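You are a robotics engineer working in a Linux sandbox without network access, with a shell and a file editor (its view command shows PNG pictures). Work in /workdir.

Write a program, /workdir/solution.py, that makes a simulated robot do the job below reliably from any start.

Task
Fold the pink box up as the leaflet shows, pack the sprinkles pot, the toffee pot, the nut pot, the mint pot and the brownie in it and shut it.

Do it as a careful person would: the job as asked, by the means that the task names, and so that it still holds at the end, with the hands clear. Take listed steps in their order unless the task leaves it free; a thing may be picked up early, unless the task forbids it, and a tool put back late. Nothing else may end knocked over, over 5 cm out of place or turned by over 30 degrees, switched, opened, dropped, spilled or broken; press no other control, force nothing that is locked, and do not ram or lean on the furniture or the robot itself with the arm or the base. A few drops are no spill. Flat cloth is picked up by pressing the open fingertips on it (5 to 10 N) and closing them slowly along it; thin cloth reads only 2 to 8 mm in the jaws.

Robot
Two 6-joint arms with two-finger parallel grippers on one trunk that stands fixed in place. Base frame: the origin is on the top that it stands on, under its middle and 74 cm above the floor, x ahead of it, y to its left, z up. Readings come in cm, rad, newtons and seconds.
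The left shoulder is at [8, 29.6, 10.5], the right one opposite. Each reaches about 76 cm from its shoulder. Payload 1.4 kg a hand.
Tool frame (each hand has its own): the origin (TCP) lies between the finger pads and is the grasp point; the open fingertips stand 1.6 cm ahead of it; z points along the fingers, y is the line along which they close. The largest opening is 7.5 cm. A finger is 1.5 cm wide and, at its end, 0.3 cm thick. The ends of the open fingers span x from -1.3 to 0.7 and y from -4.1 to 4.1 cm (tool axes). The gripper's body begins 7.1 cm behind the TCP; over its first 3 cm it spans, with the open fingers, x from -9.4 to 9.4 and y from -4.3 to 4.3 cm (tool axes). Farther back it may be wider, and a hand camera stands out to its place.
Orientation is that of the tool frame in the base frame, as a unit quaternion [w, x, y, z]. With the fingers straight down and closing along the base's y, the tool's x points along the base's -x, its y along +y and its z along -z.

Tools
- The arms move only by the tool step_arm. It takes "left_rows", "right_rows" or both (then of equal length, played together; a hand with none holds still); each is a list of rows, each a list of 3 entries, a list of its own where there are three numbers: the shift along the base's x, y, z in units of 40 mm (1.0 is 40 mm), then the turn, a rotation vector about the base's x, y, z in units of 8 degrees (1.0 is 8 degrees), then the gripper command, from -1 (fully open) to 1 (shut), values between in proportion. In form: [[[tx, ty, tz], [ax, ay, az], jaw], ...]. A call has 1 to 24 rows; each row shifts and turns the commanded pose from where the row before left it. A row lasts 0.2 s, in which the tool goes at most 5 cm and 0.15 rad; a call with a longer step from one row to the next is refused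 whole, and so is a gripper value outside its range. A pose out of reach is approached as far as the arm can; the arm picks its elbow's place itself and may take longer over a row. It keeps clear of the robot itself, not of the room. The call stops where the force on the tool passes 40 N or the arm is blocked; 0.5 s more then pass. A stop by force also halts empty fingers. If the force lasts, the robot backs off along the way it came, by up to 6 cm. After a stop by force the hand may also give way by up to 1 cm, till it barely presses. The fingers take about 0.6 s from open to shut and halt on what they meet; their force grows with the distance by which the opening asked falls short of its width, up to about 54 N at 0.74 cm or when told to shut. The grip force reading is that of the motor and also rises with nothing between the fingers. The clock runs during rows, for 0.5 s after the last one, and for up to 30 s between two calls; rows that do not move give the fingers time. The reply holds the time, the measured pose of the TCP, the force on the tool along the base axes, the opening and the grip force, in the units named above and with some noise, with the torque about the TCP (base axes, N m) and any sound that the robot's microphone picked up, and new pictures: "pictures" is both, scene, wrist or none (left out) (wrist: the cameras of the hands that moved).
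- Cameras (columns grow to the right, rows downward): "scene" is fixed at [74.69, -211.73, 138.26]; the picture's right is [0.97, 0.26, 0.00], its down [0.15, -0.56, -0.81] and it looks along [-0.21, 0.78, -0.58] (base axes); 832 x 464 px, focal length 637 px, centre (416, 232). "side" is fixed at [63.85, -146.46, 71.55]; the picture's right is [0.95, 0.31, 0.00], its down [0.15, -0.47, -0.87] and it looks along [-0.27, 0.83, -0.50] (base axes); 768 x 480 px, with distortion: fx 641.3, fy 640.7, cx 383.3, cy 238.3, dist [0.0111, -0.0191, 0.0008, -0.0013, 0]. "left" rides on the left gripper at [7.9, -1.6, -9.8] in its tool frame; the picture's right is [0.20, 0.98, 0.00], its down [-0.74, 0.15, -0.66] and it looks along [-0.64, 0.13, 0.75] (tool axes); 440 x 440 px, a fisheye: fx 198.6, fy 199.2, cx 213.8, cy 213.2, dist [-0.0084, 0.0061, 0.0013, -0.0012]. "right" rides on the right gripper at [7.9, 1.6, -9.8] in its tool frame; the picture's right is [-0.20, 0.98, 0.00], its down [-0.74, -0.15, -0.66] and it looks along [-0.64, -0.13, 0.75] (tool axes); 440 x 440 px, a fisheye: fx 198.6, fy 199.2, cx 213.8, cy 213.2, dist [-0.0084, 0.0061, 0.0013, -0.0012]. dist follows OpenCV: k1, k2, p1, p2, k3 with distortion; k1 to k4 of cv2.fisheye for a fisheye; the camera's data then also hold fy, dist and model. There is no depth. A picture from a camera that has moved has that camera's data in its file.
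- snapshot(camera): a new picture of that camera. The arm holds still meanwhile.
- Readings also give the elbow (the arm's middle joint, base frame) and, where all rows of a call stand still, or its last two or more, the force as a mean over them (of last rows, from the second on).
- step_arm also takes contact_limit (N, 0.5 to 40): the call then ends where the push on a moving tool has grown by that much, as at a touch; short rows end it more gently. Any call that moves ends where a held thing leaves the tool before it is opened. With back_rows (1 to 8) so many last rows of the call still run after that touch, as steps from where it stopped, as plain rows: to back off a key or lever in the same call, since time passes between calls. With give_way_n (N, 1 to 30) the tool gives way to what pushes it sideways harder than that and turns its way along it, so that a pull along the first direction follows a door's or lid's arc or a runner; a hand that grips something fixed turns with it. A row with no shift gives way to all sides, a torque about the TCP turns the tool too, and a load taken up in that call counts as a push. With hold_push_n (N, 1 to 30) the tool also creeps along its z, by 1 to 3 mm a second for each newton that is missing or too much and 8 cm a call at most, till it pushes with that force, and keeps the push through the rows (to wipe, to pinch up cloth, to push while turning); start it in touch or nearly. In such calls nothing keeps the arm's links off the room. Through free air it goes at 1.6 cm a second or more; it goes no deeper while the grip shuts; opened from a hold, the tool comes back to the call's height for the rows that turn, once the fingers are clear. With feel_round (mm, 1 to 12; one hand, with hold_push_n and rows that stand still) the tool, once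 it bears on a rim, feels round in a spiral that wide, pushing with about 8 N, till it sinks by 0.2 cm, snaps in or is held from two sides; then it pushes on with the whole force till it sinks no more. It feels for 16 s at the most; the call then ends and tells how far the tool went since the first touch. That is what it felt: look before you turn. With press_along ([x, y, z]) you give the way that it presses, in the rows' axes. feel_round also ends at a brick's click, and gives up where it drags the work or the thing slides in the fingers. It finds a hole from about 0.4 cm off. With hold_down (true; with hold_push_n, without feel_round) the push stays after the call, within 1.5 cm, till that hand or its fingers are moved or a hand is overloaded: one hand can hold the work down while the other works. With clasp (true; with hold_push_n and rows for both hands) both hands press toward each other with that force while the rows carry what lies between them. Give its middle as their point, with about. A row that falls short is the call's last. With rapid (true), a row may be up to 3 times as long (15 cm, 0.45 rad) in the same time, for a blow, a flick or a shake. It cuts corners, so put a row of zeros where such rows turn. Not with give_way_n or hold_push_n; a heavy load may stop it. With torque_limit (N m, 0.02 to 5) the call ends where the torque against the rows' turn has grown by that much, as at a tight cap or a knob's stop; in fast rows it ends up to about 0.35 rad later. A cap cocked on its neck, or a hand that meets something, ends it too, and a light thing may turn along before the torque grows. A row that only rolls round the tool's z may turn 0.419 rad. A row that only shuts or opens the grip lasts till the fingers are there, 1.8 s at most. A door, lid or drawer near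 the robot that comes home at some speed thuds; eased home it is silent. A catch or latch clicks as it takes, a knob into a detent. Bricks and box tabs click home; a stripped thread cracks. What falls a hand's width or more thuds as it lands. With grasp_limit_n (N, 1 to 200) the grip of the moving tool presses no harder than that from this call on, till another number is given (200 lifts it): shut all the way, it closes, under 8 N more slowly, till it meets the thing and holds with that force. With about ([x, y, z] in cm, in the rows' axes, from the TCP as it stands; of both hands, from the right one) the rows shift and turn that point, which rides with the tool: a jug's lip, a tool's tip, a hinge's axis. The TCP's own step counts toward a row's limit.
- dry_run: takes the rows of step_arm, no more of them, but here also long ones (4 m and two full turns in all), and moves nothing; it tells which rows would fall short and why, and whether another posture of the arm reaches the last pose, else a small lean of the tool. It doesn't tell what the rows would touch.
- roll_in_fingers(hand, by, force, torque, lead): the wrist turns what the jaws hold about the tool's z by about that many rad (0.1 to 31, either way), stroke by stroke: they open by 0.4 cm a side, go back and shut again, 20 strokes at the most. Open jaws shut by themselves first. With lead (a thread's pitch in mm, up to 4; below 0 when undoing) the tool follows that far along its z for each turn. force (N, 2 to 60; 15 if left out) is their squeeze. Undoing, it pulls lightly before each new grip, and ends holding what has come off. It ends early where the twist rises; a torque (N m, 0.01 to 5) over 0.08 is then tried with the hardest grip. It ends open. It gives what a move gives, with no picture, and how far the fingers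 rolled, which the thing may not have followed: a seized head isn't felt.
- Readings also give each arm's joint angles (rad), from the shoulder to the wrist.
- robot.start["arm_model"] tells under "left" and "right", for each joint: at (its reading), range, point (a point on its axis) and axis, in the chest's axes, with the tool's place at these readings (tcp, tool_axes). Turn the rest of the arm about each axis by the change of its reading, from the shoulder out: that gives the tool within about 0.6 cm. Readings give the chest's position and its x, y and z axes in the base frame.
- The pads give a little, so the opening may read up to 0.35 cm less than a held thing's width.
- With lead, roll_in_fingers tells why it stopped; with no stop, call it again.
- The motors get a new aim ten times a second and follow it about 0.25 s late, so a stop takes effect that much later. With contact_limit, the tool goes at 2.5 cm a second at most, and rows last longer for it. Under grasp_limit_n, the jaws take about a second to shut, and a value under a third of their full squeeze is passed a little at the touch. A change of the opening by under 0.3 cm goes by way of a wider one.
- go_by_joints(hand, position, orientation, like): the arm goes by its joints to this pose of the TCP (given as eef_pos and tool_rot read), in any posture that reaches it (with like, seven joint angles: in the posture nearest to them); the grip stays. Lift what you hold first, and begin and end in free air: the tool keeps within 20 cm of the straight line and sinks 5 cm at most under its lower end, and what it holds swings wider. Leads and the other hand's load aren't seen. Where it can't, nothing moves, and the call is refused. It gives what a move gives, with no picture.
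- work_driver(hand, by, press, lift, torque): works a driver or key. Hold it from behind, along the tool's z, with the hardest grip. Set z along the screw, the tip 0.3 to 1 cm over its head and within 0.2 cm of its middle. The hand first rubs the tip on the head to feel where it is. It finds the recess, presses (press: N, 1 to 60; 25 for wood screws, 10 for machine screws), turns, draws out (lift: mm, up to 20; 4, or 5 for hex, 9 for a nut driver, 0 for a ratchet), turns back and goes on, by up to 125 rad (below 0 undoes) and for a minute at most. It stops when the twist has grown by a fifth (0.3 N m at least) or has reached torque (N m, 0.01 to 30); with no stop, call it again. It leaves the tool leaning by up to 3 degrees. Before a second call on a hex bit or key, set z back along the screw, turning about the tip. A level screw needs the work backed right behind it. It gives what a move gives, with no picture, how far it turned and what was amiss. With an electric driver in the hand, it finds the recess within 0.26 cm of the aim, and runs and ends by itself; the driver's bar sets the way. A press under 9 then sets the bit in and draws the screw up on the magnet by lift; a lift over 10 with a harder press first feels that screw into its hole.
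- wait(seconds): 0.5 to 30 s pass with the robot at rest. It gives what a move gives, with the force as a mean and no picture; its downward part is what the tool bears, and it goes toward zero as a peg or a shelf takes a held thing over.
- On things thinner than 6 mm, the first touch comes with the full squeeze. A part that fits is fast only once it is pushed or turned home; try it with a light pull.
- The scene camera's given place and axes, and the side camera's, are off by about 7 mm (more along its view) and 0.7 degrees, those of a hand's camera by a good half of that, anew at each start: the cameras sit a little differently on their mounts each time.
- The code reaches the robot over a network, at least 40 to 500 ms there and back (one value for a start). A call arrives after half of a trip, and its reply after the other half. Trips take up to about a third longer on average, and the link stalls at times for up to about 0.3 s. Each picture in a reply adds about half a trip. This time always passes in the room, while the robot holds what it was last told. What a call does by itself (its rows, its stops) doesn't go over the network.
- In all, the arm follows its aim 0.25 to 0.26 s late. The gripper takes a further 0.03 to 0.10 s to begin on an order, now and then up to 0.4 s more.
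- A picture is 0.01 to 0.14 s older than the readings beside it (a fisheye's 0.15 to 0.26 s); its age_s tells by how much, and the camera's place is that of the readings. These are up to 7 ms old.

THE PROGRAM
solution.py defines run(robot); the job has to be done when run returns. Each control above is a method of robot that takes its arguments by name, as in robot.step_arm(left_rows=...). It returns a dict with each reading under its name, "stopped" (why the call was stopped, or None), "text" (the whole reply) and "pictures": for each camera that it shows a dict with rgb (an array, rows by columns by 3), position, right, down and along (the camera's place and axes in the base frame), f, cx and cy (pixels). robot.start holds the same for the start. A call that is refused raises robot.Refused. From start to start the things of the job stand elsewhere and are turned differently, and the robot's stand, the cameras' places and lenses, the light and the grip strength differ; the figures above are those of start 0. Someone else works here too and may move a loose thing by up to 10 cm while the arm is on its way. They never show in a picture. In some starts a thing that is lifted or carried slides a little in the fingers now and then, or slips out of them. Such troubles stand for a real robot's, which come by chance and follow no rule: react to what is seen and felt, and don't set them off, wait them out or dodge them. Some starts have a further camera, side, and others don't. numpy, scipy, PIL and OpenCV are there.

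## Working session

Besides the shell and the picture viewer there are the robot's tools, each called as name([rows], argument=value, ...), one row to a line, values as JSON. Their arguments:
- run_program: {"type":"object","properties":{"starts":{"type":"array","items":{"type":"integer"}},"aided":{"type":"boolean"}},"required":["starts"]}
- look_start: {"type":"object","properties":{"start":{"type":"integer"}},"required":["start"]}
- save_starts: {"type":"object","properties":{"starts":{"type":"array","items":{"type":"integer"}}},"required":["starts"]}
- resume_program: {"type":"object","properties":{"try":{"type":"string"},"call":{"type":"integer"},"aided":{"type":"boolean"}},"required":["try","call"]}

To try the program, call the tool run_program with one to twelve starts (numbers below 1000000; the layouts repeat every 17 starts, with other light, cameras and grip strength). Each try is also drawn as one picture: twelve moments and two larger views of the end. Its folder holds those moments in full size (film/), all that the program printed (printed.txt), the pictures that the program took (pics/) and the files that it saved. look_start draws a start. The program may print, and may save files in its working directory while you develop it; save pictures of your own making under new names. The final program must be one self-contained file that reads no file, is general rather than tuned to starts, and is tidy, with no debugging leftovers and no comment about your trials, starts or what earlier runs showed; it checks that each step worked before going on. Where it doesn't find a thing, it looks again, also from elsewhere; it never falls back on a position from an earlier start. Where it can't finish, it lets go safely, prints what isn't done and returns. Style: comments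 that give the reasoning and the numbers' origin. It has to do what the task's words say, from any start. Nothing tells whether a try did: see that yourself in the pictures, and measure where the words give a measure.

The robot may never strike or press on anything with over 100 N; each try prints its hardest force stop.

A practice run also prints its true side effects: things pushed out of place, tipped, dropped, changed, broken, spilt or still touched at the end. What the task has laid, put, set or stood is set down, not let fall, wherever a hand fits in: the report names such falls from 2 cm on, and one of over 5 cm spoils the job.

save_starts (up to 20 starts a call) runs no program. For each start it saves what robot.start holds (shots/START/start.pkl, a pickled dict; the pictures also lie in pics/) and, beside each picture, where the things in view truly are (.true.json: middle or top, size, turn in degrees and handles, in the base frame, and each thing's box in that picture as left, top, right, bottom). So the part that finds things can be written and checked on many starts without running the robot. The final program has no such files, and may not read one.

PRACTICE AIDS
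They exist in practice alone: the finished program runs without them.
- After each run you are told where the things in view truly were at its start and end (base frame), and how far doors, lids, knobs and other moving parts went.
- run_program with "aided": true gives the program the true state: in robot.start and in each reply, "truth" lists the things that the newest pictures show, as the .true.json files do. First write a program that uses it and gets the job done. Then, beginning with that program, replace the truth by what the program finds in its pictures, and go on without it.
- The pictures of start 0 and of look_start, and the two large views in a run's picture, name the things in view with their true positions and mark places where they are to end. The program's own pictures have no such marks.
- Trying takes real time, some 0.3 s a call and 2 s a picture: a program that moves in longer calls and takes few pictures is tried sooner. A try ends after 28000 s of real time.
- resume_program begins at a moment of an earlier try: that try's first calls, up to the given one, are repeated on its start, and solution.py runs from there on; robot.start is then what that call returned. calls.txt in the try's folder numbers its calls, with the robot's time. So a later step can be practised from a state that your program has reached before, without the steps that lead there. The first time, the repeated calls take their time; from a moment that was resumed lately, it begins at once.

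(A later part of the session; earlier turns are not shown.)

```bash
cd /workdir && cat src/00_head.py src/20_hand.py
```

```text
import math

import cv2
import numpy as np
from scipy.spatial import cKDTree
from scipy.spatial.transform import Rotation

X, Y, Z = np.eye(3)


class GiveUp(Exception):
    """A step cannot be done; the text says which."""


class Stopped(Exception):
    """A move has not got to its end."""


def unit(v):
    v = np.asarray(v, float)
    return v / np.linalg.norm(v)


def exp(v):
    """Rotation matrix of a rotation vector in radians."""
    return cv2.Rodrigues(np.asarray(v, float))[0]


def log(R):
    return Rotation.from_matrix(R).as_rotvec()


def rot(axis, degrees):
    return exp(unit(axis) * math.radians(degrees))


def frame(z, x):
    """Tool axes with the fingers along z and the camera as near to x as can be."""
    z = unit(z)
    x = unit(x - z * (x @ z))
    return np.stack([x, np.cross(z, x), z], 1)


def heading(degrees):
    return np.array([math.cos(math.radians(degrees)), math.sin(math.radians(degrees)), 0.0])


def bearing(v):
    return math.degrees(math.atan2(v[1], v[0]))


def wrap(degrees, period=360):
    return (degrees + period / 2) % period - period / 2


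# ---------------------------------------------------------------- the arm's geometry
# Lengths and ranges are those of robot.start["arm_model"] for the right arm.
# The left arm is its mirror image and is worked in a mirrored world.
SHOULDER = np.array([6.0, -30.0, 10.5])
UPPER_ARM, FOREARM, FOREARM_BEND, WRIST_LINK = 26.4, 25.224, 0.2402, 7.4
WRIST_TO_TCP = np.array([4.4, 0.0, 16.62])
JOINT_LOW = np.array([-2.583, -1.536, FOREARM_BEND + 0.2, -1.536, 0.035, -2.059])
JOINT_HIGH = np.array([3.019, 2.059, 3.054, 1.536, 3.107, 2.059])


def joints(p, R):
    """Joint angles for a tool pose, with each joint's axis and a point on it."""
    wrist = p - R @ WRIST_TO_TCP
    w = wrist - SHOULDER
    q1 = math.atan2(w[1], w[0])
    out, side = np.array([math.cos(q1), math.sin(q1), 0]), np.array([-math.sin(q1), math.cos(q1), 0])
    z = R[:, 2]
    pitch = math.atan2(z @ out, z[2]) % (2 * math.pi)
    link = math.sin(pitch) * out + math.cos(pitch) * Z
    u, v = (w - WRIST_LINK * link) @ out - 2, (w - WRIST_LINK * link)[2]
    cos_elbow = (u * u + v * v - UPPER_ARM ** 2 - FOREARM ** 2) / (2 * UPPER_ARM * FOREARM)
    elbow = math.acos(min(1, max(-1, cos_elbow)))
    q2 = math.atan2(u, v) - math.atan2(FOREARM * math.sin(elbow), UPPER_ARM + FOREARM * math.cos(elbow))
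    q3 = elbow + FOREARM_BEND
    x0 = math.cos(pitch) * out - math.sin(pitch) * Z
    y0 = np.cross(z, x0)
    q = np.array([q1, q2, q3, pitch - q2 - q3, math.acos(min(1, max(-1, z @ side))),
                  math.atan2(R[:, 0] @ y0, R[:, 0] @ x0)])
    p2 = SHOULDER + 2 * out
    p3 = p2 + UPPER_ARM * (math.sin(q2) * out + math.cos(q2) * Z)
    return q, np.array([Z, side, side, side, x0, z]), np.array([SHOULDER, p2, p3, wrist - WRIST_LINK * link, wrist, wrist])


def forward(q):
    """The tool pose for these joint angles."""
    out, side = heading(math.degrees(q[0])), heading(math.degrees(q[0]) + 90)
    def along(angle): return math.sin(angle) * out + math.cos(angle) * Z
    pitch = q[1] + q[2] + q[3]
    wrist = SHOULDER + 2 * out + UPPER_ARM * along(q[1]) + FOREARM * along(q[1] + q[2] - FOREARM_BEND) + WRIST_LINK * along(pitch)
    z = math.sin(q[4]) * along(pitch) + math.cos(q[4]) * side
    R = exp(q[5] * z) @ frame(z, along(pitch + math.pi / 2))
    return wrist + R @ WRIST_TO_TCP, R


def outward(p):
    """The level direction from the shoulder to this point."""
    return unit((p - SHOULDER) * [1, 1, 0])


def radius(p):
    """How far this point is from the axis of the arm's first joint."""
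    return math.hypot(*(p - SHOULDER)[:2])


def foot_room(p, R):
    """The same for the hand's camera."""
    return radius(p + R @ [7.9, 1.6, -9.8])


def margin(p, R):
    """How far (rad) the nearest joint is from its stop, or the hand's camera from the arm's own foot (15 cm count as 1)."""
    q = joints(p, R)[0]
    return min((q - JOINT_LOW).min(), (JOINT_HIGH - q).min(), (foot_room(p, R) - 9.5) / 15)


def spheres(p, R):
    """Balls (middle, radius) that cover the arm: upper arm, forearm, wrist link, wrist motor, hand, rail, camera, fingers."""
    _, axes, at = joints(p, R); wrist = at[4]
    rods = ((at[1], at[2], 3.8), (at[2], at[3], 3.8), (at[3], wrist - 4 * axes[4], 3.5), (wrist, wrist - 6 * axes[4], 3.5), (wrist, wrist + 8 * R[:, 2], 4),
            (p + R @ [-8, 0, -8.6], p + R @ [2, 0, -8.6], 3), (p + R @ [0, 0, -12], p + R @ [9, 1.6, -11], 2.5), (p + R @ [-2, 0, -7], p, 2.5))
    return np.array([(*(a + (b - a) * t), r) for a, b, r in rods for t in np.linspace(0, 1, 2 + int(np.linalg.norm(b - a) / 3))])


def within_reach(p, R):
    """This pose, or the one next to it that the joints' stops allow."""
    q = joints(p, R)[0]; allowed = np.clip(q, JOINT_LOW + 0.03, JOINT_HIGH - 0.03)
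    return (p, R) if (q == allowed).all() else forward(allowed)


def steps_to(a, b, cm, degrees):
    """Even steps from one pose (place, axes, gap) to another, none longer than given."""
    r = log(b[1] @ a[1].T); n = max(1, math.ceil(max(np.linalg.norm(b[0] - a[0]) / cm, math.degrees(np.linalg.norm(r)) / degrees) - 1e-6))
    return [(a[0] + (b[0] - a[0]) * t, exp(r * t) @ a[1], a[2] + (b[2] - a[2]) * t) for t in np.arange(1, n + 1) / n]


# N cm per rad, measured by pressing a fingertip on the table.
STIFFNESS = np.array([200.0, 300, 350, 18, 17, 8]) * 100


def loaded(p, R, force, point):
    """The pose to ask for, so that the soft joints stand at (p, R) while the tool presses with this force at this point."""
    _, axes, at = joints(p, R)
    give = np.cross(axes, point - at) @ force / STIFFNESS
    for j in range(5, -1, -1):
        H = exp(give[j] * axes[j])
        p, R = at[j] + H @ (p - at[j]), H @ R
    return p, R

# ---------------------------------------------------------------- one hand
TIP = 1.6
MIRROR = np.diag([1.0, -1.0, 1.0])
# State of the calibration: 6 joint offsets, 3 sags, camera mount (3 turns, 3 shifts), box x, y, yaw, its creases.
JOINTS, SAG, TURN, SHIFT, BOX, FOLDS = slice(0, 6), slice(6, 9), slice(9, 12), slice(12, 15), slice(15, 18), slice(18, None)
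STATE = 18 + len(CREASES)


# The hand's outermost points in tool axes: open fingertips, body, camera.
HULL = np.array([(x, y, z) for y in (-4.3, 4.3) for x, z in ((0, 1.7), (-9.4, -7.1), (-4, -7.1), (2, -7.1))] + [(10, y, -9) for y in (-1, 4)])
BODY = HULL[HULL[:, 2] < 0]
# More points on the hand, about 4 cm apart: between the fingers, on the body and round the wrist.
SKIN = np.vstack([HULL, [(x, y, z) for y in (-4.3, 0, 4.3) for x, z in ((0, 1.7), (-4, -3), (1, -3), (-9.4, -7.1), (-6, -7.1), (2, -7.1), (-9.4, -10))],
                  [(6, 1.6, -9)], [(x, y, z) for x in (-8.4, -4.4, -0.4) for y in (-4, 0, 4) for z in (-13, -16.6, -20)]])


def off_hand(P, p, R):
    """How far points are from the hand's body, wrist, camera and shut fingers."""
    q = (P - p) @ R; d = TIP - q[:, 2]
    blocks = (((-3.7, 0, -8.5), (5.7, 4.3, 1.7)), ((-4.4, 0, -15), (4, 4, 5)), ((8.5, 1.6, -10.5), (1.5, 1.5, 1.5)))
    fingers = np.max([0.84 * (-q[:, 0] - 0.7 - 0.65 * d), q[:, 0] - 1.4, np.abs(q[:, 1]) - 0.5 - 0.2 * d, -d, d - 8.7], 0)
    return np.min([fingers] + [(np.abs(q - middle) - half).max(1) for middle, half in blocks], 0)


def lowest(p, R):
    return p[2] + (HULL @ R[2]).min()


def table(s, n):
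    """A point so far along the table's edge, and away from it, from the robot's middle."""
    return np.array([s + n, n - s, 0]) / math.sqrt(2)


def hover(p, R, over):
    """This pose raised till the hand is so high over the table; tilted outward where the wrist's stop calls for it."""
    tried = []
    for tilt in range(0, 64, 4):
        Q = rot(np.cross(outward(p), Z), tilt) @ R
        q = p + Z * max(0, over - lowest(p, Q)); tried.append((margin(q, Q) - 0.001 * tilt, q, Q))
        if margin(q, Q) > 0.05: return q, Q
    return max(tried, key=lambda t: t[0])[1:]


def mirrored(name):
    return name[:-1] + {'L': 'R', 'R': 'L'}.get(name[-1], name[-1])


class Hand:
    """Moves one arm in true coordinates, and learns from the box how these differ from the readings."""
    def __init__(s, robot, name):
        s.robot, s.name = robot, name
        s.M = MIRROR if name == 'left' else np.eye(3)
        s.x = np.zeros(STATE); s.x[SAG] = np.radians([0.14, 0.27, 0.55])
        s.P = np.diag(np.r_[np.radians([1.0, 2, 2, 2.5, 2.5, 3]), np.radians([0.06, 0.12, 0.3]), np.radians([0.5] * 3), [0.4] * 3, 2, 2, 0.1, [0.002] * len(CREASES)] ** 2)
        s.read(robot.start); s.sync(); s.gap = s.opening; s.clicks = 0; s.adrift = False
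        # The leaflet's foot, its axes and half its width; until it is seen, all the room that it may take.
        s.leaflet = s.M @ table(35, 15), s.M @ rot(Z, -45), 30

    def read(s, reply):
        s.reply = reply; w, *v = reply[s.name + '_tool_rot']
        s.read_p = s.M @ np.array(reply[s.name + '_eef_pos'], float)
        s.read_R = s.M @ Rotation.from_quat([*v, w]).as_matrix() @ s.M
        s.force = s.M @ np.array(reply[s.name + '_wrist_force'], float)
        s.opening, s.squeeze = reply[s.name + '_opening'], reply[s.name + '_grip_force']; s.body = spheres(*s.pose())

    def picture(s, pic):
        if s.name == 'right': return pic
        pic = dict(pic, rgb=np.ascontiguousarray(pic['rgb'][:, ::-1]), cx=pic['rgb'].shape[1] - 1 - pic['cx'])
        for key, sign in (('position', 1), ('right', -1), ('down', 1), ('along', 1)): pic[key] = sign * MIRROR @ pic[key]
        if pic.get('model') == 'radial': pic['dist'] = np.array(pic['dist']) * [1, 1, 1, -1, 1]
        return pic

    @staticmethod
    def levers(p, R):
        _, axes, at = joints(p, R)
        masses = ((1.2, (at[1] + at[2]) / 2, 1), (1.0, (at[2] + at[3]) / 2, 2), (0.6, at[4], 3), (0.9, p - 12 * R[:, 2], 3))
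        out = np.cross(axes[1], Z)
        return axes, at, np.array([sum(0.0981 * m * ((c - at[j]) @ out) for m, c, last in masses if j <= last) for j in (1, 2, 3)])

    def bent(s, p, R, sign):
        """Reading -> truth (sign 1), truth -> reading (sign -1)."""
        axes, at, torque = s.levers(p, R); d = s.x[JOINTS].copy(); d[1:4] += s.x[SAG] * torque
        for j in range(5, -1, -1):
            H = exp(sign * d[j] * axes[j]); p, R = at[j] + H @ (p - at[j]), H @ R
        return p, R

    def pose(s): return s.bent(s.read_p, s.read_R, 1)

    def sync(s):
        s.cmd = s.read_p, s.read_R; s.bias = np.zeros(6); s.adrift = True

    def anchor(s):
        """Rows go on from the robot's last aim, which is known only roughly after a stop. A move by joints names it outright."""
        x, y, z, w = Rotation.from_matrix(s.M @ s.cmd[1] @ s.M).as_quat().tolist()
        try:
            s.read(s.robot.go_by_joints(hand=s.name, position=(s.M @ s.cmd[0]).tolist(), orientation=[w, x, y, z], like=s.reply[s.name + '_joint angles']))
        except s.robot.Refused as e:
            print('REFUSED', e); return
        s.adrift = False; SHOW(s)

    def off_leaflet(s, P):
        """How far points are from the leaflet, which is 27 cm high and leans back by 27 degrees."""
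        foot, axes, half = s.leaflet; along, back, up = np.moveaxis((P - foot) @ axes, -1, 0)
        return np.max([np.abs(along) - half, up - 27, 0.45 * up - 0.89 * back], 0)

    def off_other(s, p, R, more=0.0):
        """How far this arm, at this pose, is from the other arm (grown by so much more), and its links from the leaflet, which they may pass closer."""
        a, b = spheres(p, R), s.other.body; links = a[a[:, 3] > 3]
        arms = np.linalg.norm(a[:, None, :3] - b[:, :3] @ MIRROR, axis=2) - a[:, 3:] - b[:, 3]
        return min(arms.min() - more, (s.off_leaflet(links[:, :3]) - links[:, 3]).min() + 2)

    def aim(s): return s.bent(*s.cmd, 1)

    def move(s, way, speed=3.0, turn=7.0, rest=0, picture=False, trimmed=False, may_stop=False, **options):
        """Through the poses (place, axes, gap; None: as before) at cm and degrees a row. Returns why it stopped."""
        last, steps = (*s.aim(), s.gap), [(*s.cmd, s.gap)]; asked = []
        if way and not trimmed: s.bias = np.zeros(6)
        for p, R, g in way:
            pose = last[0] if p is None else p + s.bias[:3], last[1] if R is None else exp(s.bias[3:]) @ R, last[2] if g is None else g
            # The robot refuses a row of over 5 cm or 8.6 degrees, and ends the call at one out of reach.
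            for q, Q, gap in steps_to(last, pose, speed, turn):
                steps += steps_to(steps[-1], (*within_reach(*s.bent(q, Q, -1)), gap), 4.9, 8.5); asked.append((*s.bent(q, Q, -1), gap))
            last = pose
        steps = steps[1:] + steps[-1:] * rest
        CHECK(s, asked)
        while steps:
            part, steps, rows = steps[:24], steps[24:], []
            for p, R, g in part:
                turned = log(s.M @ R @ s.cmd[1].T @ s.M)
                # The jaws make a change of under 0.3 cm by way of a wider opening, which would let go.
                if abs(g - s.gap) < 0.33 and 0 < g < 7.4: g = s.gap
                rows.append([(s.M @ (p - s.cmd[0]) / 4).tolist(), (np.degrees(turned) / 8).tolist(), float(np.clip(1 - g / 3.75, -1, 1))])
                s.cmd, s.gap = (p, R), g
            s.read(s.robot.step_arm(**{s.name + '_rows': rows}, pictures='wrist' if picture and not steps else 'none', **options))
            s.clicks += s.reply['text'].count('click')
            why = s.reply['stopped'] or ('out of reach' if 'out of reach' in s.reply['text'] else None)
            if why:
                s.sync(); break
        if way or why: SHOW(s)
        if why and not may_stop: raise Stopped(why)
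        return why

    def go(s, p=None, R=None, gap=None, **options): return s.move([(p, R, gap)], **options)

    def grip(s, limit):
        """Shut the jaws, and wait till they bear on something: under a low limit they close slowly."""
        s.press([(None, None, 0)], rest=2, grasp_limit_n=limit)
        for _ in range(5):
            if s.squeeze > 0.5 * min(limit, 50): break
            s.move([], rest=2, may_stop=True)

    def note_lag(s):
        q, Q = s.pose(); a, A = s.aim(); s.bias = np.r_[a - q, log(A @ Q.T)]

    def trim(s, p, R, **options):
        """In free air: take out what the joints' friction left of the way."""
        s.note_lag()
        return s.go(p, R, rest=1, trimmed=True, **options)

    def press(s, way, **options):
        """A move against card that is not gripped: the robot may take its sliding for a lost load, and stop."""
        bias = s.bias
        for pose in way:
            for last in (False, False, True):
                s.bias = bias; why = s.go(*pose, trimmed=True, may_stop=not last, **options)
                if not why: break
                if 'left the tool' not in why: raise Stopped(why)

    def track(s, way, most=26.0, **options):
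        """Push something that gives: each step asks for as much more as the soft arm fell short at the last one."""
        for pose in way:
            s.note_lag(); s.press([pose], **{'speed': 2.0, 'turn': 8.0, **options}); TIPS(s, pose)
            if np.linalg.norm(s.force) > most: raise Stopped('the card does not give')

    def settle(s, p, R, gap=None, within=0.13, **options):
        why = s.go(p, R, gap, **options)
        for _ in range(3):
            if why or np.linalg.norm(s.pose()[0] - p) < within: break
            why = s.trim(p, R)
        return why

    def descend(s, p, R, heights, gap=None):
        """Down to this pose in stages. The joints' friction then acts one way only, and each stage makes up for the last one's error.
        Returns whether the way was free; friction alone reads up to 8 N."""
        s.go(*hover(p + heights[0] * Z, R, -9), gap, speed=2)
        for z in heights[1:]:
            if s.force[2] > 9: return False
            s.note_lag(); s.go(*hover(p + z * Z, R, -9), speed=1.5, trimmed=True)
        return s.pose()[0][2] < p[2] + 0.9

    def travel(s, p, R, gap=None, over=9.0, clear=3.0, again=2, **options):
        """Up, across by the joints (which keeps them off their stops), and down to this pose."""
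        card = s.card(); card = card[card[:, 2] > 1.5]
        def high(q, Q):
            """Also so far clear over any card within 4 cm of the hand."""
            q, Q = hover(q, Q, over); P = q + SKIN @ Q.T
            lack = (card[:, 2] + clear - P[:, 2:]) * (np.linalg.norm(P[:, None, :2] - card[:, :2], axis=2) < 4)
            return hover(q, Q, lowest(q, Q) + lack.max(initial=0))
        a, b = high(*s.pose()), high(p, R)
        if s.adrift and not s.go(*a, may_stop=True): s.anchor()
        qa, qb = joints(*a)[0], joints(*b)[0]
        n = max(1, math.ceil(np.abs((qb - qa) * [1.4, 1, 1, 1, 1, 1]).max() / 0.13))
        across = [high(*forward(qa + (qb - qa) * t)) for t in np.arange(1, n + 1) / n]
        across = [(q + outward(q) * max(0, 10.5 - foot_room(q, Q)), Q) for q, Q in across]
        for q, Q in across[:-1]:
            while s.off_leaflet(q + HULL @ Q.T).min() < 4 and foot_room(q, Q) > 12: q -= outward(q)
        why = s.move([(*a, None)] + [(*q, gap) for q in across] + [(p, R, gap)], **{'speed': 4.0, 'turn': 8.0, 'may_stop': True, **options})
        # Where one row fell short, the rest of the way is planned anew from there.
        if why == 'out of reach' and again: s.travel(p, R, gap, over, clear, again - 1, **options)
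        elif why: raise Stopped(why)

    def withdraw(s, back, up=0.0, gap=None, **options):
        """Back along the fingers, and up."""
        p, R = s.pose(); p1 = p - back * R[:, 2]
        return s.move([(*hover(q, R, -9), gap) for q in (p1, p1 + up / 2 * Z, p1 + up * Z)[back == 0:3 if up else 1]], **options)

    def draw_in(s, toward=None, over=9):
        """Fold the arm to 25 cm from its shoulder, where it can swing past the leaflet; then swing it to this bearing."""
        turns = [joints(*s.pose())[0][0]] + ([] if toward is None else [math.radians(toward)])
        poses = [forward([b, -0.37, 1.94, 1.07, math.pi / 2, 0]) for b in turns]
        def room(p, R): return s.off_leaflet(p + HULL @ R.T).min()
        while min(room(*hover(*pose, over)) for pose in poses) < 3: over += 2
        for pose in poses: s.travel(*hover(*pose, over), 7.5, over=over, grasp_limit_n=200)

    # ---- the box frame
    def box(s): return np.array([*s.x[BOX][:2], 0.0]), rot(Z, math.degrees(s.x[BOX][2]))

    def at(s, *q):
        c, B = s.box(); return c + B @ np.array(q, float).ravel()

    def dir(s, *v): return s.box()[1] @ np.array(v, float).ravel()

    def on(s, panel, p, R, box=None, **angles):
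        """Where a pose given on the flat blank gets to with this panel, for the box's present or given place."""
        Rs, ts = placements({**s.angles, **angles}); k = NAMES.index(panel); c, B = box or s.box()
        return c + B @ (Rs[k] @ np.array(p, float) + ts[k]), B @ Rs[k] @ R

    def card(s, names=NAMES, **angles):
        c, B = s.box(); return c + card_points({**s.angles, **angles}, names) @ B.T

    def off_card(s):
        """A function that tells how far points are from the card that stands up, and from the room under it."""
        card = np.vstack([s.card() - z * Z for z in range(12)]); tree = cKDTree(card[card[:, 2] > 1].tolist() + [[0, 0, -99]])
        return lambda P: tree.query(P, distance_upper_bound=3)[0] - CARD / 2

    def put(s, box):
        s.x[BOX] = *box[0][:2], math.radians(bearing(box[1][:, 0]))

    @property
    def angles(s): return dict(zip(CREASES, np.degrees(s.x[FOLDS])))

    def expect(s, spread=8.0, **angles):
        """These creases have been bent to about these angles."""
        for name, a in angles.items():
            i = 18 + CREASES.index(name); s.x[i] = math.radians(a)
            s.P[i, :] = s.P[:, i] = 0; s.P[i, i] = math.radians(spread) ** 2

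    def hear(s, other):
        """Take over what the other hand knows of the box; in the mirrored world left and right change places."""
        s.x[BOX] = other.x[BOX] * [1, -1, -1] + [0, 0, math.pi]
        s.P[BOX, :] = s.P[:, BOX] = 0; s.loosen(1.5, 2.5)
        s.leaflet = MIRROR @ other.leaflet[0], MIRROR @ other.leaflet[1], other.leaflet[2]
        s.expect(1.5, **{mirrored(n): a for n, a in other.angles.items()})

    def loosen(s, cm, degrees):
        s.P[BOX, BOX] += np.diag([cm, cm, math.radians(degrees)]) ** 2

    # ---- seeing
    def view(s, fresh=True):
        if fresh: s.move([], rest=1, picture=True)
        pic = s.picture(s.reply['pictures'][s.name]); told = Camera(pic)
        v = View(pic); v.opening = s.opening; v.read_pose = s.read_p, s.read_R
        v.mount = s.read_R.T @ (told.p - s.read_p), s.read_R.T @ told.R
        s.place(v)
        v.block(hand_outline(v))
        return v

    def place(s, v):
        v.tool_p, v.tool_R = s.bent(*v.read_pose, 1)
        v.p, v.R = v.tool_p + v.tool_R @ (v.mount[0] + s.x[SHIFT]), v.tool_R @ exp(s.x[TURN]) @ v.mount[1]

    def learn_mount(s, views):
        """The fingertips' place in the picture tells how the camera sits on its mount."""
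        for side in (-1, 1):
            for _ in range(2):
                found = []
                for v in views:
                    tip = APEX * [1, side, 1] + [0, side * v.opening / 2, 0]
                    def pixel(x): return v.lens((tip - v.mount[0] - x[SHIFT]) @ exp(x[TURN]) @ v.mount[1])
                    a = find_apex(v, pixel(s.x))
                    if a is not None: found.append(a - pixel(s.x))
            if not found: continue
            H = np.stack([(pixel(s.x + 1e-4 * e) - pixel(s.x)) / 1e-4 for e in np.eye(STATE)], 1)
            K = s.P @ H.T @ np.linalg.inv(H @ s.P @ H.T + 0.7 ** 2 * np.eye(2))
            s.x = s.x + K @ np.median(found, 0); s.P = s.P - K @ H @ s.P

    def fit(s, v):
        """Lay the box on this picture, and learn from it. The box stands on the table and the hand is free."""
        s.place(v); c, B = s.box(); axes, at, torque = s.levers(v.tool_p, v.tool_R)
        H = np.zeros((6, STATE)); H[:, JOINTS] = np.vstack([axes.T, np.cross(axes, v.p - at).T])
        H[:, SAG] = H[:, 1:4] * torque; H[:3, TURN] = H[3:, SHIFT] = v.tool_R
        H[3:5, 15:17] = -np.eye(2); H[:, 17] = -np.r_[Z, np.cross(Z, v.p - c)]
        H = np.vstack([B.T @ H[:3], B.T @ H[3:], np.eye(STATE)[FOLDS]])
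        # What the model leaves out acts mostly as play in the wrist.
        play = H[:, 3:6] * math.radians(0.2)
        C = H @ s.P @ H.T + play @ play.T + np.diag([math.radians(0.1) ** 2] * 3 + [0.06 ** 2] * 3 + [math.radians(0.2) ** 2] * len(CREASES))
        f = fit_card(v, B.T @ v.R, B.T @ (v.p - c), s.angles, C)
        if f is None: return None
        K = s.P @ H.T @ np.linalg.inv(C)
        s.x = s.x + K @ f['x']; s.P = s.P - K @ (C - f['cov']) @ K.T; s.P = (s.P + s.P.T) / 2
        return f

    def study(s, views, moved=(1.0, 2.0), **unsure):
        """Fit the views after something has moved. unsure: crease -> angles that it may have, the likeliest first."""
        s.loosen(*moved); x, P = s.x.copy(), s.P.copy()
        def attempt(guess):
            s.x, s.P = x.copy(), P.copy(); s.expect(**guess)
            fits = [s.fit(v) for v in views]
            return sum(f['score'] for f in fits if f), guess, s.x, s.P, fits
        top = attempt({name: guesses[0] for name, guesses in unsure.items()})
        for name, guesses in unsure.items():
            for a in guesses[1:]:
                other = attempt({**top[1], name: a})
                # A guess that merely hides the panel gets no marks against it, and must not win by that.
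                i = 18 + CREASES.index(name)
                if other[0] > top[0] + 4 and s.P[i, i] < math.radians(4) ** 2: top = other
        _, _, s.x, s.P, fits = top
        FIT(s, views, fits, unsure)
        return fits
```

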